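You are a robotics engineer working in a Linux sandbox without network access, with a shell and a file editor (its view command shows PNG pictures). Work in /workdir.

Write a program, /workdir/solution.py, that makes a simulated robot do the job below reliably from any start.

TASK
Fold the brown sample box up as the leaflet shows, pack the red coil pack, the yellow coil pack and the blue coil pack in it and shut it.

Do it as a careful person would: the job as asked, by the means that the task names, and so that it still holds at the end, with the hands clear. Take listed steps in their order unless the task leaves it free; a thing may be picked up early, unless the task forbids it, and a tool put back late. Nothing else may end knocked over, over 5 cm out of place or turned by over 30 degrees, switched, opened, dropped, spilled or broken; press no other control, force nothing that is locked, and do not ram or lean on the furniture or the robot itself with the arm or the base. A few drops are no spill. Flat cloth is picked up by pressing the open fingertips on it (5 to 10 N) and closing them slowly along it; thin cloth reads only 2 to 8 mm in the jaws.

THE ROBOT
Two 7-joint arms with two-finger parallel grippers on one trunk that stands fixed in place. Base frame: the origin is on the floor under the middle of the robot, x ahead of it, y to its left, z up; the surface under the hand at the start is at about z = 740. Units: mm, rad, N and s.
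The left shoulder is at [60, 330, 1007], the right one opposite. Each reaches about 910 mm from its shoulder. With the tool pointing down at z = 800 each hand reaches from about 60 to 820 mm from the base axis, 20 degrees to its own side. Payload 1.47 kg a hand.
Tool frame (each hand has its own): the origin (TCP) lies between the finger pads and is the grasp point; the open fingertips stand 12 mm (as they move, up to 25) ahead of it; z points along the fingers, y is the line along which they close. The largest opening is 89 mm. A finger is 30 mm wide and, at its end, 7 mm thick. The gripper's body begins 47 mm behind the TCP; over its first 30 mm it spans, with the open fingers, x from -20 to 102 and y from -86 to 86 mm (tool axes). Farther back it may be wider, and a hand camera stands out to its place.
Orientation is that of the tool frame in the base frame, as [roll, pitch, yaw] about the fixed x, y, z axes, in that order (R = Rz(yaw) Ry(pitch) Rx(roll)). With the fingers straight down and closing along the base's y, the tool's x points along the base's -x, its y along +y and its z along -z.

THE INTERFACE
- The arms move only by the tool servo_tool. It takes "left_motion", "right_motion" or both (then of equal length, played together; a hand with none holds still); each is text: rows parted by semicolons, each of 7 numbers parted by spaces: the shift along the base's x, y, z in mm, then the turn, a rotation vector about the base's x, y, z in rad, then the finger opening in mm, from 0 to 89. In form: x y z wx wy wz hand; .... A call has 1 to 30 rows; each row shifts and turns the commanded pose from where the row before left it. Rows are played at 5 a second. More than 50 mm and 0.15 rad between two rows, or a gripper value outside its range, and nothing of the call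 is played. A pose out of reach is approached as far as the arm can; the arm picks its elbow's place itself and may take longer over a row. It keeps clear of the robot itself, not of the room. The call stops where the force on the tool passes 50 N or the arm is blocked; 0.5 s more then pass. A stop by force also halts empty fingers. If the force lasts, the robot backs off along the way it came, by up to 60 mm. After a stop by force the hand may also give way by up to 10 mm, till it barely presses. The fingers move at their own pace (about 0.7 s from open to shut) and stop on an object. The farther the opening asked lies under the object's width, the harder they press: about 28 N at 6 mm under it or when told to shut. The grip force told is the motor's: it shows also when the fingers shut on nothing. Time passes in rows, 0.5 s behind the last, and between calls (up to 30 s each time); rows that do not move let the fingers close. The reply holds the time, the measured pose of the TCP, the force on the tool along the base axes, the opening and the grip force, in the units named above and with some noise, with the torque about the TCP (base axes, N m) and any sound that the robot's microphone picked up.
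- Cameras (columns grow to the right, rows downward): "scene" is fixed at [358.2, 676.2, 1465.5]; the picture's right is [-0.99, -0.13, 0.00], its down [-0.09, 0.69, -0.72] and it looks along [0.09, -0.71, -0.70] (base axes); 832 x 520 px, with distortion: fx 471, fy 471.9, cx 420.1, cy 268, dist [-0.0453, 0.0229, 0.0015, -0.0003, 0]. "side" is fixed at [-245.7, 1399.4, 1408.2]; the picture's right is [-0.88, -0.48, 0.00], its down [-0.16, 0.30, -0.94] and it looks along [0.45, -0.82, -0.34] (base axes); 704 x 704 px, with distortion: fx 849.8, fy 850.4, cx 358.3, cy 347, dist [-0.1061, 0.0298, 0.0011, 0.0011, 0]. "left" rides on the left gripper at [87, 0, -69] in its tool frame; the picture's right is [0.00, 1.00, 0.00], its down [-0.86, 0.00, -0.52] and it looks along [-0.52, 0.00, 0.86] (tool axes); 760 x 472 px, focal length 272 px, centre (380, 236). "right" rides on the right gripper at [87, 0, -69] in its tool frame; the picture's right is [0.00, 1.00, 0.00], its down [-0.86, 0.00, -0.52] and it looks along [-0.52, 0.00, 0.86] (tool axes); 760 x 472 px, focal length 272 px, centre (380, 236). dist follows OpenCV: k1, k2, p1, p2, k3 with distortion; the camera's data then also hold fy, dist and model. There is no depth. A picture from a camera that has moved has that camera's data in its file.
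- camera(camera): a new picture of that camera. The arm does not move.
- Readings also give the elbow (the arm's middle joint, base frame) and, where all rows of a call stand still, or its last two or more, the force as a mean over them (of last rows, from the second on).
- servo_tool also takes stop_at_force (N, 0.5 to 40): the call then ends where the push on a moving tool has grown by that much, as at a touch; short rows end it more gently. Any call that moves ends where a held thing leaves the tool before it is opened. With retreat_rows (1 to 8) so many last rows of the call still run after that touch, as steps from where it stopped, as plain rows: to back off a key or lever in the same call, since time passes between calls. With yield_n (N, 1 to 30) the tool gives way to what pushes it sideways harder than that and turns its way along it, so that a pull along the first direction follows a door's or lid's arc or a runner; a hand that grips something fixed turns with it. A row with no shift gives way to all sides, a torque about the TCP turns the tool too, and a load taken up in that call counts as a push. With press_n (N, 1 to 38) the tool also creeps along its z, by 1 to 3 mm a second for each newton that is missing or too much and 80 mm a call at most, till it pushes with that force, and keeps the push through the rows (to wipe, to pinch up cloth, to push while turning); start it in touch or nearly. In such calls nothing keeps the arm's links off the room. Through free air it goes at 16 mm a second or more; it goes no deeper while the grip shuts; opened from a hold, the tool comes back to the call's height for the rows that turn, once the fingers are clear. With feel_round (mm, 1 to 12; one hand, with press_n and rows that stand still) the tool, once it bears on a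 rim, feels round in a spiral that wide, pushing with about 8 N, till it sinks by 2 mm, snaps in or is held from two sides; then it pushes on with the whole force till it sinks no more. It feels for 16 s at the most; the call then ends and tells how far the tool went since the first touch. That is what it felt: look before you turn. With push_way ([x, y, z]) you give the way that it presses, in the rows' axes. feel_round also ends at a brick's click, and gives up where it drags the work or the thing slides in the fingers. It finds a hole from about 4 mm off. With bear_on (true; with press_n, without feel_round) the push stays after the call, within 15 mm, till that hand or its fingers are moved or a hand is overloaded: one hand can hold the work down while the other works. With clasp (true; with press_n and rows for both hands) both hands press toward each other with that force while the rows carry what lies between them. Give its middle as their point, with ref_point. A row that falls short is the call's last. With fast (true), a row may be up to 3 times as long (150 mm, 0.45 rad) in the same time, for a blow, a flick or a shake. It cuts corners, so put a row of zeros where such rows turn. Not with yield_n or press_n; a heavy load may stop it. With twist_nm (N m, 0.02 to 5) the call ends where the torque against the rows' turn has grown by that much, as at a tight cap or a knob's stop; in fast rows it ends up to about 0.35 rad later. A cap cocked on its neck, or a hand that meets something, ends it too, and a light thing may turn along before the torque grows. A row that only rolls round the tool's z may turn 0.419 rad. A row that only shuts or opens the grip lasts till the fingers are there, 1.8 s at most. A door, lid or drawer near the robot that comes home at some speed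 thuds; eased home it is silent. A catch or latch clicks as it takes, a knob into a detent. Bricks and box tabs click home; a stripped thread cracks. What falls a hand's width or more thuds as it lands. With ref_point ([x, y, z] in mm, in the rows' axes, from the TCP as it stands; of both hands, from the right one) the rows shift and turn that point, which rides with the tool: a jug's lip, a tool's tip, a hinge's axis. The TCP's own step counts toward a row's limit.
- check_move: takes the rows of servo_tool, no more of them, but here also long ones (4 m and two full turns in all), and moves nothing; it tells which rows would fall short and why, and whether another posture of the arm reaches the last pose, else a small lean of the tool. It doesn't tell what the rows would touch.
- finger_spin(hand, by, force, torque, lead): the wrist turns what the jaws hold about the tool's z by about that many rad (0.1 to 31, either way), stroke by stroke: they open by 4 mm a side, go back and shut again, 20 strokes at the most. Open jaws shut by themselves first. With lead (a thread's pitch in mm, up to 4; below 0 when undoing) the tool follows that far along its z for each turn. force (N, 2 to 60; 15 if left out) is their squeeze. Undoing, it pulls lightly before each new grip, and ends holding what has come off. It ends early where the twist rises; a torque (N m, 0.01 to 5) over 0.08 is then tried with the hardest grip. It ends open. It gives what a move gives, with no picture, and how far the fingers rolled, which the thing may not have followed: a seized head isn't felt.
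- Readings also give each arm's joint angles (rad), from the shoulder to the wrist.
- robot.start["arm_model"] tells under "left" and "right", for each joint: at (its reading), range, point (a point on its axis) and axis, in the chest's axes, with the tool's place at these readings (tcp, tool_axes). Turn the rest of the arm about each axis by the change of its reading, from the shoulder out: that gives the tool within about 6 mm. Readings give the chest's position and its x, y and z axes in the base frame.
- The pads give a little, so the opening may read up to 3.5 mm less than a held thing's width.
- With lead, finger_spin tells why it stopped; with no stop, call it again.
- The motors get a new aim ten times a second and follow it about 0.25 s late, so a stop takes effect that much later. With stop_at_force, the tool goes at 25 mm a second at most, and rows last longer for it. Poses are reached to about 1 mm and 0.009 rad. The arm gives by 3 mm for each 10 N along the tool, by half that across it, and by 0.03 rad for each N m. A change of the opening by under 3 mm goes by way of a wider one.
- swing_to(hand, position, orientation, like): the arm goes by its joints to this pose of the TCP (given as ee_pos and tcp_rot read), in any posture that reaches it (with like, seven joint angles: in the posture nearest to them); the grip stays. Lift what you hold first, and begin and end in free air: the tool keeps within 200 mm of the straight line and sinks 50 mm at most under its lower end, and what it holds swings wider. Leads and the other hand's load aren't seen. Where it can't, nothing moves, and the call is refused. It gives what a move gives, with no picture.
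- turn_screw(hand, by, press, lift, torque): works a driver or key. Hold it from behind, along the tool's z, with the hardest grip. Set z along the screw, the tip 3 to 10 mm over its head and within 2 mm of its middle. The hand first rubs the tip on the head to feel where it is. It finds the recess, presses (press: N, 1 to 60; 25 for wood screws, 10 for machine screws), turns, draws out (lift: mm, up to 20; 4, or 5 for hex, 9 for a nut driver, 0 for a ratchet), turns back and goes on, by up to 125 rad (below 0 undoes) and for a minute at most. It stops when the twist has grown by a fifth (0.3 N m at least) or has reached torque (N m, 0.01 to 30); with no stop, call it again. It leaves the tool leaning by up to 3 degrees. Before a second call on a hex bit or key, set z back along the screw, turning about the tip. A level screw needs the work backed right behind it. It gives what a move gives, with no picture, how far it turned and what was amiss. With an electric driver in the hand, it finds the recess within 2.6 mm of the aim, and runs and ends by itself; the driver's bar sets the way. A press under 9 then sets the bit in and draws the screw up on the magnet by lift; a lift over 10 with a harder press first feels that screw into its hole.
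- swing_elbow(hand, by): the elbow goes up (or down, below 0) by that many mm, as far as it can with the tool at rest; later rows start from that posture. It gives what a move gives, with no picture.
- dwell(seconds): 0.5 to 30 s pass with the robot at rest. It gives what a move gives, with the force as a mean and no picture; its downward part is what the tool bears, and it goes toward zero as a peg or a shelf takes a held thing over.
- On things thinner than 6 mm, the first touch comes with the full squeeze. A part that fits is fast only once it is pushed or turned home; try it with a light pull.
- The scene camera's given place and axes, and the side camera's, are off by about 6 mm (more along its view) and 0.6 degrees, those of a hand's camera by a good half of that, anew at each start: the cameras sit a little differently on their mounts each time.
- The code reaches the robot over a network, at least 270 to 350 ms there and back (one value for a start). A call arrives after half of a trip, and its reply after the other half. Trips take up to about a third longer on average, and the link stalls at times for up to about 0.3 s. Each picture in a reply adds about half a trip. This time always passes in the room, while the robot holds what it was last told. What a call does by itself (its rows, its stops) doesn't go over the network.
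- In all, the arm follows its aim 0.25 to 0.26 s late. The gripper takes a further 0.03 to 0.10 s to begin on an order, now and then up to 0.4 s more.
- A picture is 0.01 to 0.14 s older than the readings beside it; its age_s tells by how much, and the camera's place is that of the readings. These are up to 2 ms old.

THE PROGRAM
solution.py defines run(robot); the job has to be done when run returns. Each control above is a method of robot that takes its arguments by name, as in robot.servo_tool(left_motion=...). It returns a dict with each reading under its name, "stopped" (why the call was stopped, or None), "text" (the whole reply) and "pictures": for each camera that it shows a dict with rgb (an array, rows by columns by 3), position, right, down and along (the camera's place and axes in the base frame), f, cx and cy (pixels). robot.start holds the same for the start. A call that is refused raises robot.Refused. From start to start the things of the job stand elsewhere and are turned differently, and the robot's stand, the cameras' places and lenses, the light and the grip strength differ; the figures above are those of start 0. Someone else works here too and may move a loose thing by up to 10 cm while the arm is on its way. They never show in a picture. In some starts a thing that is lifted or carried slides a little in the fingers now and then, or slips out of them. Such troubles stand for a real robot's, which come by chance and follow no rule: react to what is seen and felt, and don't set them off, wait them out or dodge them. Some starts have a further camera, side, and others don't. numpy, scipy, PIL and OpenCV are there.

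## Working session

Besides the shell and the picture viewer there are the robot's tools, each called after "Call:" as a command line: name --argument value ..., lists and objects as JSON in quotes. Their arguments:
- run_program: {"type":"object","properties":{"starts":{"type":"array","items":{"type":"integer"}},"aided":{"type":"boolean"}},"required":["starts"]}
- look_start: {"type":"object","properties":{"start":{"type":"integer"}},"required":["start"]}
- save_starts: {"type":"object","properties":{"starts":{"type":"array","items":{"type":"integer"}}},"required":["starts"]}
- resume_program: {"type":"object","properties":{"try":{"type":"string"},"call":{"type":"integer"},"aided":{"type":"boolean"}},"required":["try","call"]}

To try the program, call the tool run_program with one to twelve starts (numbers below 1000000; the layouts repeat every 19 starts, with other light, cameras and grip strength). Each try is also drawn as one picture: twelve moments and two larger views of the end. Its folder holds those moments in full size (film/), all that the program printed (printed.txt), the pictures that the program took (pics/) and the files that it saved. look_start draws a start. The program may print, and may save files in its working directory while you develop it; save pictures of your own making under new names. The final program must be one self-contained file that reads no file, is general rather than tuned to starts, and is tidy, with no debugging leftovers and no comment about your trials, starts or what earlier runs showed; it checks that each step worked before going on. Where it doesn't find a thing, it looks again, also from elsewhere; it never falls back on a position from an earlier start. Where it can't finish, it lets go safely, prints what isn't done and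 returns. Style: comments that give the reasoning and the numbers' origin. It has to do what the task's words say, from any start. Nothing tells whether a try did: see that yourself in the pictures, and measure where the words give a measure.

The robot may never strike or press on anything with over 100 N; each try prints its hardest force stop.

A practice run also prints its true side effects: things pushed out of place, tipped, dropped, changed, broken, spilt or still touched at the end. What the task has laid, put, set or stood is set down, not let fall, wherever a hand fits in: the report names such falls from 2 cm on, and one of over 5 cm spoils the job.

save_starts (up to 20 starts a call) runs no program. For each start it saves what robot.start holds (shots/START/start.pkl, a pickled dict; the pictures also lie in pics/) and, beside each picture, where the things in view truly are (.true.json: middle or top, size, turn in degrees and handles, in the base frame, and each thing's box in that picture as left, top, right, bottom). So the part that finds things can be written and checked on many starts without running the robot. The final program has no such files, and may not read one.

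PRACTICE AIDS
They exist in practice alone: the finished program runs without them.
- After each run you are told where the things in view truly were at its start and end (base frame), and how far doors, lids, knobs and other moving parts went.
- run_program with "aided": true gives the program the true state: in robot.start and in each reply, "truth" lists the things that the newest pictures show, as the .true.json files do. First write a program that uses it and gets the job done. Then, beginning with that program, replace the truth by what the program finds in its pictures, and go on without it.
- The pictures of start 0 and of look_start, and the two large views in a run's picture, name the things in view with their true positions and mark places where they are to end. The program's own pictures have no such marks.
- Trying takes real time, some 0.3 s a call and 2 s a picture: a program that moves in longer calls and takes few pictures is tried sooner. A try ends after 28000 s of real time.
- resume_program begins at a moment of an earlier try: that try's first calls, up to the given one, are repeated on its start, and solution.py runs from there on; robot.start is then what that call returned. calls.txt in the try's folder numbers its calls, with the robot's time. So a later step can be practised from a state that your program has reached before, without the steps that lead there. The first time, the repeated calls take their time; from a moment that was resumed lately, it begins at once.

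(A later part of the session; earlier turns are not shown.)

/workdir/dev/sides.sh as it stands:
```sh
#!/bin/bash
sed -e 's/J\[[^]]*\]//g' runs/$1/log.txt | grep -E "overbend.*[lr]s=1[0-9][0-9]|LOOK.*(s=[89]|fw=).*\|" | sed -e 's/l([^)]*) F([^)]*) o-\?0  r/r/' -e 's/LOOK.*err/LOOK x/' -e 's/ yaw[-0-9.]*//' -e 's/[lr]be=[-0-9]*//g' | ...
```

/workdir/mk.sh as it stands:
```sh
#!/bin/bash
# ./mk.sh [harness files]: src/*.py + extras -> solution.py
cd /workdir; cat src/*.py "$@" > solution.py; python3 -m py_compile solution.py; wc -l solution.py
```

```bash
cd /workdir; for d in runs/056_* runs/057_*; do echo == $d; grep -E "^LOOK.* [lr]s=[0-9.]+ [lr]be=[0-9.]+ \|" $d/log.txt | sed -e 's/LOOK.*err/ /' | cut -c1-170;  grep -E "^LOOK.* [lr]w=[0-9.]+ \|" $d/log.txt | sed -e 's/LOOK.*yaw[-0-9.]*/ /' | grep -E "w=[89]" | grep -oE "^ *[lr]w=[0-9.]+|[lr]lw=[0-9]+" | tr '\n' ' '; echo; grep "crease_lid" $d/log.txt | sed -e 's/J\[[^]]*\]//g' | tail -3 | head -2 | cut -c1-200; tail -1 $d/log.txt; done
```

```text
== runs/056_start307
  u0.5 v-0.7 yaw-0.1 rs=91.8 rbe=86.0 | fw=90 iw=87 lbe=-28 lfe=90 ls=90 rbe=85 rfe=90 rs=90 wt=94
  u0.2 v-1.0 yaw-0.2 ls=90.7 lbe=86.0 | fw=90 iw=87 lbe=85 lfe=90 ls=90 rbe=85 rfe=90 rs=90 wt=94
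  rw=0.0   rw=21.5 rlw=21   rw=85.9 rlw=84   lw=0.4 rlw=84   lw=20.1 llw=20 rlw=84   lw=88.3 llw=87 rlw=84 
  467 t907 crease_lid:1555 r(-1.2,-249.2,118.6) F(-0.3,-1.0,0.2) o40  | bw=90 fw=89 lbe=90 llw=87 ls=90 lid=29 lf=68 rbe=90 rlw=84 wt=89 
  468 t913 crease_lid:1557 l(0.2,-42.9,105.7) F(-0.1,0.1,1.1) o0  | fw=89 iw=90 lfe=90 llw=88 ls=90 lid=67 lf=68 rfe=90 rlw=88 rs=90 wt=89 
END t=978 fw=89 iw=90 lfe=90 llw=88 ls=90 lid=95 lf=85 rfe=90 rlw=88 rs=90 wt=89
== runs/056_start549
  u-0.7 v0.4 yaw-0.1 rs=91.2 rbe=86.7 | fw=90 iw=87 lbe=-32 lfe=90 ls=90 rbe=84 rfe=90 rs=90 wt=94
  u-0.9 v0.3 yaw-0.1 ls=90.9 lbe=87.6 | fw=90 iw=87 lbe=85 lfe=90 ls=90 rbe=84 rfe=90 rs=90 wt=94
  rw=0.3   rw=22.0 rlw=22   rw=87.7 rlw=87   lw=21.2 llw=22 rlw=87   lw=88.8 llw=87 rlw=87 
  467 t884 crease_lid:1555 r(0.6,-250.8,120.5) F(-0.0,0.2,0.5) o40  | bw=90 fw=89 lbe=90 llw=87 ls=90 lid=28 lf=66 rbe=90 rlw=86 wt=88 
  468 t890 crease_lid:1557 l(-0.0,-42.8,106.5) F(-0.1,0.7,0.2) o0  | fw=89 iw=91 lfe=90 llw=88 ls=90 lid=67 lf=66 rfe=90 rlw=88 rs=90 wt=88 
END t=956 fw=89 iw=91 lfe=90 llw=88 ls=90 lid=95 lf=85 rfe=90 rlw=88 rs=90 wt=88
== runs/056_start615
  u-0.5 v-0.5 yaw-0.1 rs=90.9 rbe=89.8 | fw=90 iw=87 lbe=-34 lfe=90 ls=90 rbe=86 rfe=90 rs=90 wt=94
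  u-0.5 v-0.8 yaw-0.1 ls=90.9 lbe=86.0 | fw=90 iw=87 lbe=86 lfe=90 ls=90 rbe=86 rfe=90 rs=90 wt=94
  rw=0.4   rw=23.3 rlw=22   rw=86.5 rlw=86   lw=0.3 rlw=86   lw=20.7 llw=20 rlw=86   lw=91.0 llw=90 rlw=86 
  451 t875 crease_lid:1555 r(0.4,-251.6,118.9) F(0.3,-0.4,0.7) o39  | bw=90 fw=89 lbe=90 llw=90 ls=90 lid=28 lf=65 rbe=90 rlw=86 rs=90 wt=88 
  452 t881 crease_lid:1557 l(-0.5,-43.4,106.1) F(0.2,0.6,1.4) o0  | fw=89 iw=91 lfe=90 llw=90 ls=90 lid=67 lf=65 rfe=90 rlw=88 rs=90 wt=88 
END t=947 fw=89 iw=91 lfe=90 llw=90 ls=90 lid=95 lf=85 rfe=90 rlw=88 rs=90 wt=88
== runs/056_start619
  u0.1 v1.2 yaw0.4 rs=92.7 rbe=86.0 | fw=90 iw=86 lbe=-39 lfe=90 ls=90 rbe=85 rfe=90 rs=91 wt=94
  u-0.1 v0.6 yaw0.3 ls=91.1 lbe=86.0 | fw=90 iw=86 lbe=85 lfe=90 ls=90 rbe=85 rfe=90 rs=91 wt=94
  rw=21.6 rlw=21   rw=86.9 rlw=86   lw=0.0 rlw=86   lw=17.9 llw=20 rlw=86   lw=91.3 llw=90 rlw=86 
  544 t1085 crease_lid:1555 r(1.1,-251.1,119.6) F(-0.7,-0.4,0.1) o40  | bw=88 fw=89 lbe=90 llw=90 lid=31 lf=63 rbe=90 rlw=85 rs=90 wt=88 
  545 t1088 crease_lid:1557 l(1.3,-8.8,159.5) F(-0.3,1.0,0.0) o0  | bw=90 lbe=90 llw=90 ls=90 lid=39 lf=63 rbe=90 rlw=84 rs=90 wt=88 ! stopped in row 11 (left hand): the force on the tool changed by a
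END t=1102 bw=45 fw=89 iw=92 lfe=90 llw=90 lid=19 lf=63 rfe=90 rlw=84 wt=88
== runs/057_start301
  u0.3 v-0.1 yaw-0.5 rs=90.8 rbe=86.0 | fw=90 iw=86 lbe=-36 lfe=90 ls=90 rbe=85 rfe=90 rs=90 wt=94
  u0.2 v-0.4 yaw-0.5 ls=90.7 lbe=86.7 | fw=90 iw=87 lbe=85 lfe=90 ls=90 rbe=85 rfe=90 rs=90 wt=94
  rw=0.4   rw=20.5 rlw=21   rw=92.0 rlw=91   lw=21.2 llw=22 rlw=91   lw=95.0 llw=94 rlw=91 
  483 t956 crease_lid:1555 r(0.1,-250.3,117.7) F(0.0,0.0,-1.4) o39  | bw=90 fw=89 lbe=90 llw=94 ls=90 lid=29 lf=66 rbe=90 rlw=91 wt=89 
  484 t962 crease_lid:1557 l(0.6,-43.5,104.9) F(0.5,0.0,0.5) o0  | fw=89 iw=90 lfe=90 llw=94 ls=90 lid=68 lf=66 rfe=90 rlw=91 rs=90 wt=89 
END t=1215 fw=89 iw=90 lfe=90 llw=93 ls=90 lid=95 lf=85 rfe=90 rlw=91 rs=90 wt=89
== runs/057_start304
  u1.1 v-0.8 yaw-0.2 rs=91.5 rbe=86.0 | fw=90 iw=88 lbe=-38 lfe=90 ls=90 rbe=85 rfe=90 rs=90 wt=93
  u0.7 v-1.5 yaw-0.3 ls=90.8 lbe=86.0 | fw=90 iw=88 lbe=85 lfe=90 ls=90 rbe=85 rfe=90 rs=90 wt=93
  rw=0.7   rw=22.7 rlw=22   rw=91.8 rlw=91   lw=0.2 rlw=91   lw=20.2 llw=21 rlw=91   lw=94.0 llw=93 rlw=91 
  510 t1002 crease_lid:1555 r(1.5,-248.8,123.8) F(0.1,0.6,0.3) o40  | bw=90 fw=89 lbe=90 llw=93 ls=90 lid=29 lf=68 rbe=90 rlw=91 rs=90 wt=88 
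  511 t1007 crease_lid:1557 l(-0.6,-42.2,105.1) F(-0.1,0.9,0.8) o0  | fw=89 iw=91 lfe=90 llw=93 ls=90 lid=68 lf=68 rfe=90 rlw=91 rs=90 wt=88 
END t=1261 fw=89 iw=91 lfe=90 llw=92 ls=90 lid=95 lf=85 rfe=90 rlw=91 rs=90 wt=88
== runs/057_start307
  u0.5 v-0.4 yaw-0.1 rs=91.9 rbe=86.0 | fw=90 iw=87 lbe=-32 lfe=90 ls=90 rbe=85 rfe=90 rs=90 wt=94
  u0.1 v-0.4 yaw-0.1 ls=90.8 lbe=86.3 | fw=90 iw=87 lbe=85 lfe=90 ls=90 rbe=85 rfe=90 rs=90 wt=94
  rw=22.3 rlw=22   rw=92.2 rlw=91   lw=19.0 llw=21 rlw=91   lw=94.9 llw=93 rlw=91 
  464 t904 crease_lid:1555 r(-1.6,-248.1,119.6) F(-0.2,0.5,-0.1) o40  | bw=90 fw=89 lbe=90 llw=93 ls=90 lid=29 lf=68 rbe=90 rlw=91 wt=88 
  465 t910 crease_lid:1557 l(0.6,-42.1,105.4) F(0.4,0.6,0.1) o0  | fw=89 iw=91 lfe=90 llw=93 ls=90 lid=67 lf=68 rfe=90 rlw=91 rs=90 wt=88 
END t=1164 fw=89 iw=91 lfe=90 llw=93 ls=90 lid=95 lf=85 rfe=90 rlw=90 rs=90 wt=88
== runs/057_start619
  u-0.0 v1.3 yaw0.4 rs=92.9 rbe=86.0 | fw=90 iw=86 lbe=-31 lfe=90 ls=90 rbe=86 rfe=90 rs=91 wt=94
  u-0.2 v0.6 yaw0.4 ls=90.8 lbe=86.0 | fw=90 iw=86 lbe=86 lfe=90 ls=90 rbe=86 rfe=90 rs=91 wt=94
  rw=19.4 rlw=21   rw=90.3 rlw=89   lw=0.0 rlw=89   lw=20.1 llw=22 rlw=89   lw=96.7 llw=95 rlw=89 
  461 t908 crease_lid:1555 r(0.8,-249.4,119.1) F(0.1,-0.8,0.8) o40  | bw=90 fw=89 lbe=90 llw=95 ls=90 lid=29 lf=67 rbe=90 rlw=89 wt=89 
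  462 t913 crease_lid:1557 l(0.8,-42.2,107.3) F(-0.4,0.5,0.4) o0  | fw=89 iw=90 lfe=90 llw=95 ls=90 lid=67 lf=67 rfe=90 rlw=89 rs=91 wt=89 
END t=1170 fw=89 iw=90 lfe=90 llw=95 ls=90 lid=95 lf=85 rfe=90 rlw=89 rs=91 wt=89
```

```bash
cd /workdir; cat src/10_box.py src/20_vision.py
```

```text
"""Fold the sample box as its leaflet shows, pack the three coil packs in it and shut it.

The leaflet's steps: 2 sides up, 3 front ears in, 4 front wall up, 5 inner wall rolled over
until its tabs are in their slots, 6 back ears in, 7 back wall up, 8 wings and flap of the lid
folded, 9 lid shut with wings and flap inside.

The box is followed with a model of its hinged panels, whose outline is fitted to the edges
between brown card and green table in the pictures. Units are mm, degrees, N and s.
"""
from collections import namedtuple
from contextlib import suppress

import cv2
import numpy as np
from scipy.optimize import least_squares
from scipy.spatial.transform import Rotation

X, Y, Z = np.eye(3)
HANDS = ('left', 'right')
TABLE = 740.0


class Failed(Exception):
    """A step could not be done; the text says why."""


def turn(axis, degrees):
    """Rotation matrix about a unit axis."""
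    return cv2.Rodrigues(np.radians(degrees) * np.asarray(axis, float))[0]


def tool_axes(attitude):
    """Axes with z pointing down, turned by a yaw and then leaned toward x and y."""
    yaw, lean_x, lean_y = attitude
    return turn((-lean_y, lean_x, 0), 1) @ turn(Z, yaw) @ np.diag([1.0, -1.0, -1.0])


def cos(degrees):
    return np.cos(np.radians(degrees))


def sin(degrees):
    return np.sin(np.radians(degrees))


# ---------------------------------------------------------------------------------------------
# The box. Its frame has the origin on the table under the middle of the floor, u toward the
# right side and v toward the lid. All sizes are measured on the flat blank.

CARD = 3.0                                    # thickness; the creases turn about its middle
SIDE_U, WING_U, EAR_V = 86.5, 82.2, 88.1
FRONT_V, TOP_V, INNER_V, INNER_END, TAB_END = -91.6, -139.6, -146.5, -192.1, -195.1
BACK_V, LID_V, FLAP_V, FLAP_END = 91.7, 139.1, 312.1, 350.6
SIDE_END, WING_END, FRONT_EAR_END, BACK_EAR_END = 134.0, 121.4, -148.0, 142.3
SIGN = {'left': -1, 'right': 1}


def panel_table():
    """name: (parent, point on the crease, direction away from the crease, convex outline)."""
    def across(half):
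        return half + [(-u, v) for u, v in half[::-1]]

    # Floor and back wall both turn about the back crease, so that either may lie on the table.
    panels = {
        'floor': (None, (0, BACK_V), -Y, across([(SIDE_U, FRONT_V), (SIDE_U, BACK_V)])),
        'front wall': ('floor', (0, FRONT_V), -Y, across([(87, FRONT_V), (87, TOP_V)])),
        'wall top': ('front wall', (0, TOP_V), -Y, across([(87, TOP_V), (87, INNER_V)])),
        'inner wall': ('wall top', (0, INNER_V), -Y, across([(83, INNER_V), (80.5, INNER_END)])),
        'back wall': (None, (0, BACK_V), Y, across([(86, BACK_V), (86, LID_V)])),
        'lid': ('back wall', (0, LID_V), Y, across([(WING_U, LID_V), (WING_U, FLAP_V)])),
        'flap': ('lid', (0, FLAP_V), Y, across([(76, FLAP_V), (65, FLAP_END)])),
    }
    for side, s in SIGN.items():
        outlines = {
            'side': [(SIDE_U, -EAR_V), (SIDE_END, -EAR_V), (SIDE_END, EAR_V), (SIDE_U, EAR_V)],
            'front ear': [(89, -EAR_V), (132, -EAR_V), (132, -127.5), (122, FRONT_EAR_END),
                          (89, FRONT_EAR_END)],
            'back ear': [(89, EAR_V), (132, EAR_V), (132, 122), (122, BACK_EAR_END),
                         (89, BACK_EAR_END)],
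            'wing': [(WING_U, 145), (90, 148), (100, 155), (110, 168), (WING_END, 188),
                     (WING_END, 289), (WING_U, 303.5)],
            'tab': [(30, INNER_END), (63, INNER_END), (63, TAB_END), (30, TAB_END)],
        }
        creases = {
            'side': ('floor', (s * SIDE_U, 0), s * X),
            'front ear': (side + ' side', (0, -EAR_V), -Y),
            'back ear': (side + ' side', (0, EAR_V), Y),
            'wing': ('lid', (s * WING_U, 0), s * X),
            'tab': ('inner wall', (0, INNER_END), -Y),
        }
        for part, outline in outlines.items():
            panels[side + ' ' + part] = (*creases[part], [(s * u, v) for u, v in outline])
    return panels


PANELS = panel_table()
CORNERS = [np.array([(u, v, z) for z in (0, CARD) for u, v in panel[3]], float)
           for panel in PANELS.values()]
PLACE = ('x', 'y', 'yaw')


def panel_frames(state):
    """For each panel, the rotation and shift from the flat blank's coordinates to the base's.

    A state holds the box's place, its creases' angles, the cameras' errors and the table's map."""
    frames = {None: (turn(Z, state['yaw']), np.array([state['x'], state['y'], TABLE]))}
    for name, (parent, (u, v), out, _) in PANELS.items():
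        R, t = frames[parent]
        crease = np.array([u, v, CARD / 2])
        fold = turn((out[1], -out[0], 0), state[name])
        frames[name] = (R @ fold, t + R @ (crease - fold @ crease))
    return frames


def box_corners(state):
    """The corners of all panels in the base frame, one array a panel."""
    frames = panel_frames(state)
    return [corners @ frames[name][0].T + frames[name][1] for name, corners in zip(PANELS, CORNERS)]


# ---------------------------------------------------------------------------------------------
# Seeing. Shapes are compared as shadows: what they hide of the table, seen from the camera.

CELL = 3.0                                    # mm a cell, in maps of the table
MAP_X, MAP_Y = np.arange(0, 1050, CELL), np.arange(-750, 900, CELL)
MAP_POINTS = np.stack(np.broadcast_arrays(MAP_X[None], MAP_Y[:, None], TABLE), -1)
# A camera's errors: turn (degrees) and shift (mm) on its mount, with the spreads that the robot's
# description gives; how far edges seem to swell (pixels); and its arm's offset in x and y (mm).
CAMERA_SPREAD = {'scene': np.array([0.6] * 3 + [6.0] * 3 + [0.7, 0.1, 0.1]),
                 **{hand: np.array([0.35] * 3 + [3.5] * 3 + [0.7, 1.0, 1.0]) for hand in HANDS}}


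def is_table(rgb):
    r, g, b = np.moveaxis(rgb, -1, 0)
    return (g - r > 0.25 * (g + r) + 4) & (b < 1.4 * g)


def is_card(rgb):
    r, g, b = np.moveaxis(rgb, -1, 0)
    return (r > 0.95 * g) & (r < 2 * g) & (r - b > 0.11 * (r + b) + 7)


def cells(points):
    """Column and row in a map of the table."""
    return (points[..., :2] - (MAP_X[0], MAP_Y[0])) / CELL


def read_map(values, points):
    column, row = np.moveaxis(np.round(cells(points)).astype(int), -1, 0)
    return values[np.clip(row, 0, len(MAP_Y) - 1), np.clip(column, 0, len(MAP_X) - 1)]


def painted(shapes):
    """A map that is 1 within any of these convex sets of points."""
    mask = np.zeros(MAP_POINTS.shape[:2], np.uint8)
    for points in shapes:
        hull = cv2.convexHull(np.round(cells(points) * 16).astype(np.int32))
        cv2.fillConvexPoly(mask, hull, 1, shift=4)
    return mask


class View:
    """One picture and the camera that took it."""

    def __init__(self, camera, picture):
        self.camera = camera
        self.rgb = cv2.GaussianBlur(np.asarray(picture['rgb'], np.float32), (0, 0), 0.6)
        if camera in HANDS:
            self.rgb[int(0.86 * len(self.rgb)):] = 0          # the gripper's own body
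        # White balance: in neutral light the table's blue is 0.9 of its green, and light that
        # is bluer than that is less red by about 0.6 of the difference.
        table = self.rgb[is_table(self.rgb)]
        if len(table) > 1000:
            cast = np.clip(np.median(table[:, 2] / table[:, 1]) / 0.9, 0.85, 1.15)
            self.rgb *= (cast ** 0.6, 1, 1 / cast)
        self.position = np.array(picture['position'], float)
        self.axes = np.array([picture[key] for key in ('right', 'down', 'along')], float)
        self.focal = np.array([picture['f'], picture.get('fy', picture['f'])])
        self.centre = np.array([picture['cx'], picture['cy']])
        self.dist = np.array(picture.get('dist', np.zeros(5)), float)

    def mounted(self, state):
        """The camera's true place and axes."""
        error = state[self.camera]
        return (self.position + error[3:6] @ self.axes + (*error[7:], 0),
                cv2.Rodrigues(np.radians(error[:3]))[0] @ self.axes)

    def pixels(self, state, points):
        position, axes = self.mounted(state)
        p = (points - position) @ axes.T
        depth = np.maximum(p[..., 2], 1.0)
        x, y = np.clip(p[..., 0] / depth, -3, 3), np.clip(p[..., 1] / depth, -3, 3)
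        k1, k2, p1, p2, k3 = self.dist
        r2 = x * x + y * y
        radial = 1 + r2 * (k1 + r2 * (k2 + r2 * k3))
        bent = np.stack([x * radial + 2 * p1 * x * y + p2 * (r2 + 2 * x * x),
                         y * radial + 2 * p2 * x * y + p1 * (r2 + 2 * y * y)], -1)
        return np.where(p[..., 2:] > 1, bent * self.focal + self.centre, -1e4)

    def colours(self, pixels):
        """Colours at a 2-D array of pixels; black, which is no class, outside the picture."""
        return cv2.remap(self.rgb, pixels.astype(np.float32), None, cv2.INTER_LINEAR)

    def shadow(self, state, points):
        position, _ = self.mounted(state)
        height = position[2] - TABLE
        drop = np.maximum(position[2] - points[..., 2:], 0.1 * height)
        flat = position + (points - position) * height / drop
        flat[..., 2] = TABLE
        return flat

    def on_table(self, state, pixels):
        """The points of the table that lie behind these pixels."""
        position, axes = self.mounted(state)
        rays = cv2.undistortPoints(((pixels - self.centre) / self.focal)[:, None], np.eye(3), self.dist)
        rays = np.c_[rays[:, 0], np.ones(len(pixels))] @ axes
        return position + rays * (position[2] - TABLE) / np.maximum(-rays[:, 2:], 0.05)

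    def table_map(self, state):
        """The picture as if painted on the table."""
        return self.colours(self.pixels(state, MAP_POINTS))


def silhouette(state, view):
    """Points along the box's outline against the table: their panels, their places on the flat
    blank, and their pixels with the outward direction there."""
    rims, parts = [], []
    for k, corners in enumerate(box_corners(state)):
        flat = view.shadow(state, corners)
        first = cv2.convexHull(flat[:, :2].astype(np.float32), returnPoints=False)[:, 0]
        second = np.roll(first, -1)
        along = flat[second] - flat[first]
        along /= np.linalg.norm(along, axis=1, keepdims=True) + 1e-9
        outward = np.cross(along, Z)
        rims.append((outward, (outward * flat[first]).sum(1)))
        for i, j, a, n in zip(first, second, along, outward):
            count = int(np.linalg.norm(corners[j] - corners[i]) / 4)
            if count:
                share = (np.arange(count)[:, None] + 0.5) / count
                parts.append((np.full(count, k),
                              CORNERS[k][i] + share * (CORNERS[k][j] - CORNERS[k][i]),
                              corners[i] + share * (corners[j] - corners[i]),
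                              np.tile(a, (count, 1)), np.tile(n, (count, 1))))
    panel, local, points, along, outward = map(np.concatenate, zip(*parts))
    flat = view.shadow(state, points)
    # Only edges with 4 mm of table beside them count, which leaves out creases and slits.
    probes = flat + outward * np.array([0.2, 2.0, 4.0])[:, None, None]
    free = ~np.any([(probes @ normals.T < offsets).all(-1) for normals, offsets in rims], (0, 1))
    free &= read_map(state['table'], probes[-1]) > 0
    pixel = view.pixels(state, flat)
    tangent = view.pixels(state, flat + along) - pixel
    normal = tangent[:, ::-1] * (1, -1) / (np.linalg.norm(tangent, axis=1, keepdims=True) + 1e-9)
    normal *= np.sign(((view.pixels(state, flat + outward) - pixel) * normal).sum(1))[:, None]
    free &= ((pixel > 4) & (pixel < np.array(view.rgb.shape[1::-1]) - 5)).all(1)
    return panel[free], local[free], pixel[free], normal[free]


def edge_marks(state, view, reach):
    """The silhouette's points for which card meets table within `reach` pixels, and where."""
    panel, local, pixel, normal = silhouette(state, view)
    if not len(panel):
        return panel, local, pixel, normal
    steps = np.arange(-reach - 3, reach + 3.1, 0.5)
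    rgb = view.colours(pixel[:, None] + steps[:, None] * normal[:, None])
    green = rgb[..., 1] - rgb[..., 0]
    slope = green[:, 2:] - green[:, :-2]
    middle = slope[:, 5:-5]
    peak = (middle >= slope[:, 4:-6]) & (middle >= slope[:, 6:-4])
    strength = middle * (peak & is_card(rgb[:, :-12]) & is_table(rgb[:, 12:]))
    strength = strength / (1 + np.abs(steps[6:-6]) / reach)
    rows, best = np.arange(len(panel)), strength.argmax(1)
    a, b, c = (slope[rows, best + 5 + d] for d in (-1, 0, 1))
    offset = steps[best + 6] + 0.25 * (c - a) / np.maximum(2 * b - a - c, 1e-3)
    found = strength[rows, best] > 3
    return panel[found], local[found], (pixel + offset[:, None] * normal)[found], normal[found]


def misses(state, views, marks):
    """How many pixels the model's outline lies outside each marked edge."""
    frames = panel_frames(state)
    R, t = (np.array([frames[name][i] for name in PANELS]) for i in (0, 1))
    result = []
    for view, (panel, local, pixel, normal) in zip(views, marks):
        points = np.einsum('nij,nj->ni', R[panel], local) + t[panel]
        result.append(((view.pixels(state, points) - pixel) * normal).sum(1) + state[view.camera][6])
    return np.concatenate(result)


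def fit(state, views, spreads, reaches=(10, 5, 2.5)):
    """Fit the entries named in `spreads`, each tied to its old value by that much."""
    old = np.hstack([state[key] for key in spreads])
    scale = np.hstack(list(spreads.values()))
    ends = np.cumsum([np.size(spread) for spread in spreads.values()])

    def changed(p):
        parts = np.split(old + p * scale, ends[:-1])
        return {**state, **{key: v if len(v) > 1 else v[0] for key, v in zip(spreads, parts)}}

    p = np.zeros(len(old))
    for reach in reaches:
        marks = [edge_marks(changed(p), view, reach) for view in views]
        for _ in range(3):
            miss = misses(changed(p), views, marks)
            slopes = np.array([misses(changed(p + d), views, marks) - miss
                               for d in np.eye(len(p)) * 0.01]) / 0.01
            # Cauchy weights, so that an edge of something else counts for little.
            weighted = slopes / (1 + (miss / (0.25 * reach)) ** 2)
            p -= np.linalg.solve(weighted @ slopes.T + np.eye(len(p)), weighted @ miss + p)
    return changed(p)


def agreement(state, views, panels=PANELS):
    """Counts of outline points of these panels that the pictures confirm and contradict."""
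    chosen = [k for k, name in enumerate(PANELS) if name in panels]
    confirmed = contradicted = 0
    for view in views:
        panel, _, pixel, normal = silhouette(state, view)
        own = np.isin(panel, chosen)
        if own.any():
            rgb = view.colours(pixel[own, None] + np.array([[-2.5], [2.5]]) * normal[own, None])
            card, table = is_card(rgb), is_table(rgb)
            confirmed += (card[:, 0] & table[:, 1]).sum()
            contradicted += (table[:, 0] | card[:, 1]).sum()
    return int(confirmed), int(contradicted)


def evidence(state, view):
    """A map that speaks for the box where it is positive and against it where negative.

    Table that shows rules the box out, while other things than the box may be brown."""
    rgb = view.table_map(state)
    return ((0.5 * is_card(rgb) - is_table(rgb)) * state['table']).astype(np.float32)


def shade(state, view):
    return painted([view.shadow(state, corners) for corners in box_corners(state)])


def scan(state, views, choices):
    """Of these sets of angles, the one that suits the pictures best; the old one if none is better."""
    maps = [evidence(state, view) for view in views]

    def score(choice):
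        return (sum((shade({**state, **choice}, view) * m).sum() for view, m in zip(views, maps))
                - 0.1 * sum(abs(angle - state[name]) for name, angle in choice.items()))

    return {**state, **max([{}, *choices], key=score)}


def search(state, views, yaws, radius):
    """The place within `radius` where the box as it is folded suits the pictures best."""
    maps = [evidence(state, view) for view in views]
    shifts = np.arange(-int(radius / CELL), int(radius / CELL) + 1)
    best, found = -np.inf, state
    for yaw in yaws:
        score = 0
        for view, m in zip(views, maps):
            # Card must lie just inside the outline and table just outside it.
            inside = shade({**state, 'yaw': yaw}, view)
            band = np.ones((9, 9), np.uint8)
            pattern = 2.0 * inside - cv2.dilate(inside, band) - cv2.erode(inside, band)
            left, top, width, height = cv2.boundingRect(cv2.dilate(inside, band))
            around = np.pad(m, shifts[-1])[top:top + height + 2 * shifts[-1],
                                           left:left + width + 2 * shifts[-1]]
            pattern = pattern[top:top + height, left:left + width].astype(np.float32)
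            score = score + cv2.matchTemplate(around, pattern, cv2.TM_CCORR)
        row, column = np.unravel_index(score.argmax(), score.shape)
        if score[row, column] > best:
            best = score[row, column]
            found = {**state, 'yaw': yaw, 'x': state['x'] + shifts[column] * CELL,
                     'y': state['y'] + shifts[row] * CELL}
    return found


def first_guess():
    """A flat blank in the middle of an endless table, and cameras as they are given."""
    return {'x': 450.0, 'y': 100.0, 'yaw': 0.0, **dict.fromkeys(PANELS, 0.0),
            **{camera: np.zeros(9) for camera in CAMERA_SPREAD},
            'table': np.ones(MAP_POINTS.shape[:2], np.uint8)}


def room_map(free):
    """The distance to the nearest place that is not free; below zero within such places."""
    free = free.astype(np.uint8)
    return CELL * (cv2.distanceTransform(free, cv2.DIST_L2, 3)
                   - cv2.distanceTransform(1 - free, cv2.DIST_L2, 3))


Pack = namedtuple('Pack', 'pose width misfit')
PACK_LENGTH, PACK_WIDTH, PACK_HEIGHT = 110.0, 34.0, 22.0
BOARD = 6.0                                   # thickness of the board that the packs lie on
PACK_COLOURS = {
    'red': lambda r, g, b: (r > 1.9 * g + 8) & (g < 1.5 * b + 8),
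    'yellow': lambda r, g, b: (b < 0.5 * g - 5) & (g > 0.7 * r) & (g < 1.1 * r),
    'blue': lambda r, g, b: (b > 1.45 * g + 4) & (b > 1.7 * r),
}
# How far a pale part's hue may lie from the pack's own. Glare turns yellow toward green and blue
# toward cyan, while the card's hue is some 16 degrees under the yellow's.
PALE_HUES = {'red': (-12, 12), 'yellow': (-7, 20), 'blue': (-18, 12)}
COMPASS = np.arange(0, 360, 10)
WAYS = np.array([cos(COMPASS), sin(COMPASS), 0 * COMPASS])


def pack_shadow(state, view, colour, pale=0.45):
    """The points of the table behind a pack's coloured pixels, or None. The colour runs all round
    the white label, so these points' convex hull is the pack's shadow. Glare and blur wash that
    thin rim out, so pixels of the pack's hue count down to the share `pale` of its saturation."""
    def patches(mask):
        """Numbers the patches of a mask, and gives the points behind their pixels."""
        mask = cv2.morphologyEx(mask.astype(np.uint8), cv2.MORPH_OPEN, np.ones((2, 2), np.uint8))
        if mask.sum() < 30:
            return np.zeros(1, int), None, None
        points = view.on_table(state, np.argwhere(mask)[:, ::-1] - 0.5)
        label = cv2.connectedComponents(mask)[1][mask > 0] * read_map(state['table'], points)
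        return label, points, view.rgb[mask > 0]

    strong = PACK_COLOURS[colour](*np.moveaxis(view.rgb, -1, 0))
    label, points, rgb = patches(strong)
    core = label == np.bincount(label, label > 0).argmax()
    if np.count_nonzero(label[core]) < 30:
        return None
    middle = points[core].mean(0)
    own = cv2.cvtColor(np.median(rgb[core], 0)[None, None], cv2.COLOR_RGB2HSV)[0, 0]
    hue, saturation, value = cv2.split(cv2.cvtColor(view.rgb, cv2.COLOR_RGB2HSV))
    off, (least, most) = (hue - own[0] + 180) % 360 - 180, PALE_HUES[colour]
    strength = saturation / own[1] * np.minimum(value / own[2], 1)
    label, points, _ = patches(strong | (least < off) & (off < most) & (strength > pale))
    near = np.linalg.norm(points - middle, axis=1) < 1.4 * PACK_LENGTH
    return points[near & (np.bincount(label, label > 0)[label] > 0.01 * core.sum())]


def block_misses(state, view, extent, pose, width):
    """How far a block's shadow exceeds this extent in each direction. The block's pose is the
    middle of its top and the attitude of a hand that grips it across this width."""
    block = np.array([(a * PACK_LENGTH / 2, b * width / 2, c * (PACK_WIDTH + PACK_HEIGHT - width))
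                      for a in (-1, 1) for b in (-1, 1) for c in (0, 1)])
    return (view.shadow(state, block @ tool_axes(pose[3:]).T + pose[:3]) @ WAYS).max(0) - extent


def find_pack(state, view, colour):
    """The pack of this colour, or None. How pale its rim may be without the card getting mixed up
    with it depends on the light, so the outline that suits a pack's size best is taken."""
    shadows = [pack_shadow(state, view, colour, pale) for pale in (0.35, 0.5, 0.7)]
    return min((level_pack(state, view, points) for points in shadows if points is not None),
               key=lambda pack: pack.misfit, default=None)


def level_pack(state, view, points):
    """The pack that casts this shadow, taken to lie level on its face or its edge."""
    extent = (points @ WAYS).max(0)
    # What shows round the pack tells whether it lies on the table, in the box or on the board.
    around = view.colours(view.pixels(state, points[(points @ WAYS).argmax(0)] + 4 * WAYS.T)[None])
    base = 0.0 if is_table(around).mean() > 0.7 else CARD if is_card(around).mean() > 0.5 else BOARD
    start = [*points.mean(0)[:2], COMPASS[np.argmin(extent + np.roll(extent, len(extent) // 2))] + 90]

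    def fitted(width):
        def pose(p):
            return np.array([p[0], p[1], TABLE + base + PACK_WIDTH + PACK_HEIGHT - width, p[2], 0, 0])

        result = least_squares(lambda p: block_misses(state, view, extent, pose(p), width), start,
                               loss='soft_l1')
        return Pack(pose(result.x), width, np.sqrt(np.mean(result.fun ** 2)))

    flat, on_edge = fitted(PACK_WIDTH), fitted(PACK_HEIGHT)
    return on_edge if on_edge.misfit < 0.6 * flat.misfit else flat


def find_leaning_pack(state, views, colour, guess):
    """The pack that lies at any height and lean near this pose, from several pictures; or None."""
    shadows = [(view, pack_shadow(state, view, colour)) for view in views]
    extents = [(view, (points @ WAYS).max(0)) for view, points in shadows if points is not None]
    if len(extents) < 2:
        return None

    def residuals(pose, width):
        miss = np.hstack([block_misses(state, *seen, pose, width) for seen in extents])
        return np.where(miss > 0, 0.5 * miss, miss)           # a wall may hide a part of the pack

    fits = [(least_squares(residuals, guess + (0, 0, 15, 0, *lean), loss='soft_l1', args=(width,)),
             width) for width in (PACK_WIDTH, PACK_HEIGHT)
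            for lean in ((20, 0), (-20, 0), (0, 20), (0, -20))]
    packs = [Pack(result.x, width, np.sqrt(np.mean(result.fun ** 2))) for result, width in fits
             if np.hypot(*result.x[4:]) < 47]
    return min(packs, key=lambda pack: pack.misfit, default=None)
```

```bash
cd /workdir; ./mk.sh; awk 'length>105{print FILENAME": "FNR": "length}' solution.py; grep -n -i -E "open\(|pickle|truth|imwrite|debug|trial|run [0-9]|start [0-9]" solution.py; cp solution.py dev/solution_060.py; cp -r src dev/src_060; python3 - <<'E'
import ast,re
s=open('/workdir/solution.py').read(); t=ast.parse(s)
names=set()
for n in ast.walk(t):
    if isinstance(n,(ast.FunctionDef,ast.ClassDef)): names.add(n.name)
for n in t.body:
    if isinstance(n,ast.Assign):
        for x in ast.walk(n.targets[0]):
            if isinstance(x,ast.Name): names.add(x.id)
    if isinstance(n,(ast.Import,ast.ImportFrom)):
        for a in n.names: names.add(a.asname or a.name)
print([n for n in names if len(re.findall(r'\b%s\b'%n,s))<2])
E
```

```text
1643 solution.py
solution.py: 1125: 107
solution.py: 1217: 106
solution.py: 1389: 106
511:        self.offset = dict.fromkeys(HANDS, np.zeros(3))     # of each arm's readings from the truth
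['run']
```

Call:
run_program --starts '[621,622,623,624,625,626,627,628,629,630,631,632]'

```text
start 621: the program ran to its end; ended at 1051 s after 519 calls; force stops 0; side effects: none; picture: runs/060_start621/film.png
truly, at the start (base frame, mm): brown sample box middle [438.0, 199.0, 741.0], turned -13.0 degrees; red coil pack middle [455.0, -180.0, 757.0], turned -65.0 degrees; brown sample box inside top [438.0, 200.0, 743.0], turned -13.0 degrees; yellow coil pack middle [516.0, -154.0, 757.0], turned -70.0 degrees; blue coil pack middle [577.0, -128.0, 757.0], turned -66.0 degrees; brown sample box right side middle [546.0, 174.0, 741.0], turned to 0.0 degrees (shut 90.0, open 0.0); brown sample box back wall middle [464.0, 312.0, 741.0], turned to -0.0 degrees (shut 90.0, open 0.0); brown sample box right back ear middle [571.0, 286.0, 741.0], turned to 0.0 degrees (shut 90.0, open 0.0); box leaflet middle [708.0, 184.0, 873.0], turned -89.0 degrees; brown sample box front wall middle [412.0, 86.0, 741.0], turned to -0.0 degrees (shut 90.0, open 0.0); brown sample box right front ear middle [519.0, 59.0, 741.0], turned to -0.0 degrees (shut 90.0, open 0.0); brown sample box left side middle [330.0, 224.0, 741.0], turned to 0.0 degrees (shut 90.0, open 0.0); brown sample box wall top middle [405.0, 59.0, 741.0], turned to -0.0 degrees (shut 90.0, open 0.0); brown sample box left back ear middle [356.0, 336.0, 741.0], turned to 0.0 degrees (shut 90.0, open 0.0); sample board middle [516.0, -154.0, 743.0], turned -67.0 degrees; brown sample box inner wall middle [399.0, 33.0, 741.0], turned to 0.0 degrees (shut 90.0, open 0.0)
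truly, at the end (base frame, mm): brown sample box middle [410.0, 155.0, 741.0], turned -2.0 degrees; red coil pack middle [409.0, 108.0, 754.0], turned -2.0 degrees; brown sample box inside top [410.0, 156.0, 743.0], turned -2.0 degrees; yellow coil pack middle [411.0, 157.0, 754.0], turned -3.0 degrees; blue coil pack middle [411.0, 212.0, 754.0], turned -2.0 degrees; brown sample box wall top middle [406.0, 66.0, 790.0], turned to 88.0 degrees (shut 90.0, open 0.0); brown sample box front wall middle [406.0, 63.0, 766.0], turned to 89.4 degrees (shut 90.0, open 0.0); brown sample box inner wall middle [407.0, 70.0, 766.0], turned to 91.2 degrees (shut 90.0, open 0.0); brown sample box lid flap middle [407.0, 75.0, 763.0], turned to 85.0 degrees (shut 90.0, open 0.0); brown sample box right front ear middle [464.0, 64.0, 766.0], turned to 89.6 degrees (shut 90.0, open 0.0); brown sample box left front ear middle [349.0, 68.0, 765.0], turned to 89.6 degrees (shut 90.0, open 0.0); brown sample box lid middle [410.0, 162.0, 786.0], turned to 94.7 degrees (shut 90.0, open 0.0); brown sample box right side middle [496.0, 152.0, 766.0], turned to 89.7 degrees (shut 90.0, open 0.0); brown sample box right lid wing middle [492.0, 156.0, 767.0], turned to 87.8 degrees (shut 90.0, open 0.0); brown sample box left lid wing middle [329.0, 162.0, 767.0], turned to 93.2 degrees (shut 90.0, open 0.0); brown sample box left side middle [323.0, 158.0, 766.0], turned to 90.1 degrees (shut 90.0, open 0.0)
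truly, parts that move: brown sample box right side turns from 90 (shut) to 0 (open) degrees: 0 at the start, 0 to 151.6 on the way, 89.7 at the end; brown sample box back wall turns from 90 (shut) to 0 (open) degrees: -0 at the start, -0 to 90.5 on the way, 87.5 at the end; brown sample box right back ear turns from 90 (shut) to 0 (open) degrees: 0 at the start, -48.1 to 139.6 on the way, 89.4 at the end; brown sample box front wall turns from 90 (shut) to 0 (open) degrees: -0 at the start, -0.1 to 90.5 on the way, 89.4 at the end; brown sample box right front ear turns from 90 (shut) to 0 (open) degrees: -0 at the start, -48.1 to 139.2 on the way, 89.6 at the end; brown sample box left side turns from 90 (shut) to 0 (open) degrees: 0 at the start, 0 to 157.8 on the way, 90.1 at the end; brown sample box wall top turns from 90 (shut) to 0 (open) degrees: -0 at the start, -0 to 98 on the way, 88 at the end; brown sample box left back ear turns from 90 (shut) to 0 (open) degrees: 0 at the start, -69.2 to 136.7 on the way, 89.4 at the end
The box is folded, packed and shut.

start 622: the program ran to its end; ended at 1012 s after 496 calls; force stops 0; side effects: none; picture: runs/060_start622/film.png
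truly, at the start (base frame, mm): brown sample box middle [356.0, 130.0, 741.0], turned 10.0 degrees; red coil pack middle [355.0, -323.0, 757.0], turned -33.0 degrees; brown sample box inside top [355.0, 132.0, 743.0], turned 10.0 degrees; yellow coil pack middle [394.0, -269.0, 757.0], turned -38.0 degrees; blue coil pack middle [432.0, -215.0, 757.0], turned -34.0 degrees; sample board middle [394.0, -269.0, 743.0], turned -35.0 degrees; brown sample box right front ear middle [484.0, 33.0, 741.0], turned to -0.0 degrees (shut 90.0, open 0.0); brown sample box right side middle [465.0, 149.0, 741.0], turned to 0.0 degrees (shut 90.0, open 0.0); brown sample box front wall middle [375.0, 16.0, 741.0], turned to -0.0 degrees (shut 90.0, open 0.0); brown sample box wall top middle [379.0, -11.0, 741.0], turned to -0.0 degrees (shut 90.0, open 0.0); box leaflet middle [693.0, 147.0, 873.0], turned -94.0 degrees; brown sample box inner wall middle [384.0, -37.0, 741.0], turned to 0.0 degrees (shut 90.0, open 0.0); brown sample box right back ear middle [445.0, 262.0, 741.0], turned to 0.0 degrees (shut 90.0, open 0.0); brown sample box back wall middle [336.0, 245.0, 741.0], turned to -0.0 degrees (shut 90.0, open 0.0); brown sample box left front ear middle [266.0, -4.0, 741.0], turned to -0.0 degrees (shut 90.0, open 0.0); brown sample box left side middle [246.0, 112.0, 741.0], turned to 0.0 degrees (shut 90.0, open 0.0)
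truly, at the end (base frame, mm): brown sample box middle [372.0, 128.0, 741.0], turned -1.0 degrees; red coil pack middle [372.0, 82.0, 754.0], turned -2.0 degrees; brown sample box inside top [372.0, 130.0, 743.0], turned -1.0 degrees; yellow coil pack middle [374.0, 131.0, 754.0], turned -2.0 degrees; blue coil pack middle [373.0, 184.0, 754.0], turned -2.0 degrees; brown sample box wall top middle [370.0, 40.0, 790.0], turned to 87.5 degrees (shut 90.0, open 0.0); brown sample box front wall middle [370.0, 36.0, 766.0], turned to 89.4 degrees (shut 90.0, open 0.0); brown sample box inner wall middle [370.0, 44.0, 766.0], turned to 91.6 degrees (shut 90.0, open 0.0); brown sample box lid flap middle [370.0, 48.0, 763.0], turned to 85.0 degrees (shut 90.0, open 0.0); brown sample box left front ear middle [313.0, 41.0, 766.0], turned to 89.6 degrees (shut 90.0, open 0.0); brown sample box right front ear middle [428.0, 38.0, 766.0], turned to 89.6 degrees (shut 90.0, open 0.0); brown sample box lid middle [373.0, 135.0, 786.0], turned to 94.7 degrees (shut 90.0, open 0.0); brown sample box left lid wing middle [291.0, 135.0, 767.0], turned to 92.9 degrees (shut 90.0, open 0.0); brown sample box left side middle [286.0, 131.0, 766.0], turned to 89.9 degrees (shut 90.0, open 0.0); brown sample box right side middle [459.0, 126.0, 766.0], turned to 89.6 degrees (shut 90.0, open 0.0); brown sample box right lid wing middle [455.0, 131.0, 767.0], turned to 89.9 degrees (shut 90.0, open 0.0)
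truly, parts that move: brown sample box right front ear turns from 90 (shut) to 0 (open) degrees: -0 at the start, -36.9 to 136.6 on the way, 89.6 at the end; brown sample box right side turns from 90 (shut) to 0 (open) degrees: 0 at the start, 0 to 148.8 on the way, 89.6 at the end; brown sample box front wall turns from 90 (shut) to 0 (open) degrees: -0 at the start, -0.1 to 90.6 on the way, 89.4 at the end; brown sample box wall top turns from 90 (shut) to 0 (open) degrees: -0 at the start, -0 to 98.1 on the way, 87.5 at the end; brown sample box inner wall turns from 90 (shut) to 0 (open) degrees: 0 at the start, 0 to 109.5 on the way, 91.6 at the end; brown sample box right back ear turns from 90 (shut) to 0 (open) degrees: 0 at the start, -36.8 to 137.7 on the way, 89.4 at the end; brown sample box back wall turns from 90 (shut) to 0 (open) degrees: -0 at the start, -0 to 90.5 on the way, 87.5 at the end; brown sample box left front ear turns from 90 (shut) to 0 (open) degrees: -0 at the start, -62.3 to 140.3 on the way, 89.6 at the end
The box is folded, packed and shut.

start 623: the program ran to its end; ended at 1077 s after 514 calls; force stops 0; side effects: none; picture: runs/060_start623/film.png
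truly, at the start (base frame, mm): brown sample box middle [527.0, 97.0, 741.0], turned -11.0 degrees; red coil pack middle [497.0, -170.0, 757.0], turned -165.0 degrees; brown sample box inside top [527.0, 98.0, 743.0], turned -11.0 degrees; yellow coil pack middle [512.0, -234.0, 757.0], turned -170.0 degrees; blue coil pack middle [526.0, -299.0, 757.0], turned -166.0 degrees; brown sample box left side middle [418.0, 118.0, 741.0], turned to 0.0 degrees (shut 90.0, open 0.0); brown sample box back wall middle [549.0, 210.0, 741.0], turned to -0.0 degrees (shut 90.0, open 0.0); brown sample box left back ear middle [440.0, 231.0, 741.0], turned to 0.0 degrees (shut 90.0, open 0.0); brown sample box right side middle [636.0, 76.0, 741.0], turned to 0.0 degrees (shut 90.0, open 0.0); brown sample box right back ear middle [657.0, 189.0, 741.0], turned to 0.0 degrees (shut 90.0, open 0.0); brown sample box front wall middle [505.0, -17.0, 741.0], turned to -0.0 degrees (shut 90.0, open 0.0); brown sample box lid middle [570.0, 319.0, 741.0], turned to 0.0 degrees (shut 90.0, open 0.0); brown sample box left lid wing middle [472.0, 341.0, 741.0], turned to 0.0 degrees (shut 90.0, open 0.0); brown sample box left front ear middle [396.0, 2.0, 741.0], turned to -0.0 degrees (shut 90.0, open 0.0); brown sample box wall top middle [500.0, -44.0, 741.0], turned to -0.0 degrees (shut 90.0, open 0.0); sample board middle [512.0, -234.0, 743.0], turned -167.0 degrees
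truly, at the end (base frame, mm): brown sample box middle [464.0, 114.0, 741.0], turned -3.0 degrees; red coil pack middle [462.0, 70.0, 754.0], turned 177.0 degrees; brown sample box inside top [465.0, 116.0, 743.0], turned -3.0 degrees; yellow coil pack middle [465.0, 121.0, 754.0], turned 178.0 degrees; blue coil pack middle [468.0, 173.0, 754.0], turned 177.0 degrees; brown sample box wall top middle [460.0, 26.0, 790.0], turned to 87.0 degrees (shut 90.0, open 0.0); brown sample box front wall middle [460.0, 22.0, 766.0], turned to 89.4 degrees (shut 90.0, open 0.0); brown sample box inner wall middle [460.0, 30.0, 766.0], turned to 92.1 degrees (shut 90.0, open 0.0); brown sample box lid flap middle [460.0, 34.0, 763.0], turned to 85.0 degrees (shut 90.0, open 0.0); brown sample box left front ear middle [403.0, 29.0, 765.0], turned to 89.6 degrees (shut 90.0, open 0.0); brown sample box right front ear middle [517.0, 23.0, 766.0], turned to 89.6 degrees (shut 90.0, open 0.0); brown sample box lid middle [465.0, 121.0, 786.0], turned to 94.7 degrees (shut 90.0, open 0.0); brown sample box left side middle [378.0, 119.0, 766.0], turned to 90.3 degrees (shut 90.0, open 0.0); brown sample box left lid wing middle [383.0, 123.0, 767.0], turned to 89.9 degrees (shut 90.0, open 0.0); brown sample box right side middle [551.0, 110.0, 766.0], turned to 89.6 degrees (shut 90.0, open 0.0); brown sample box right lid wing middle [547.0, 114.0, 767.0], turned to 90.3 degrees (shut 90.0, open 0.0)
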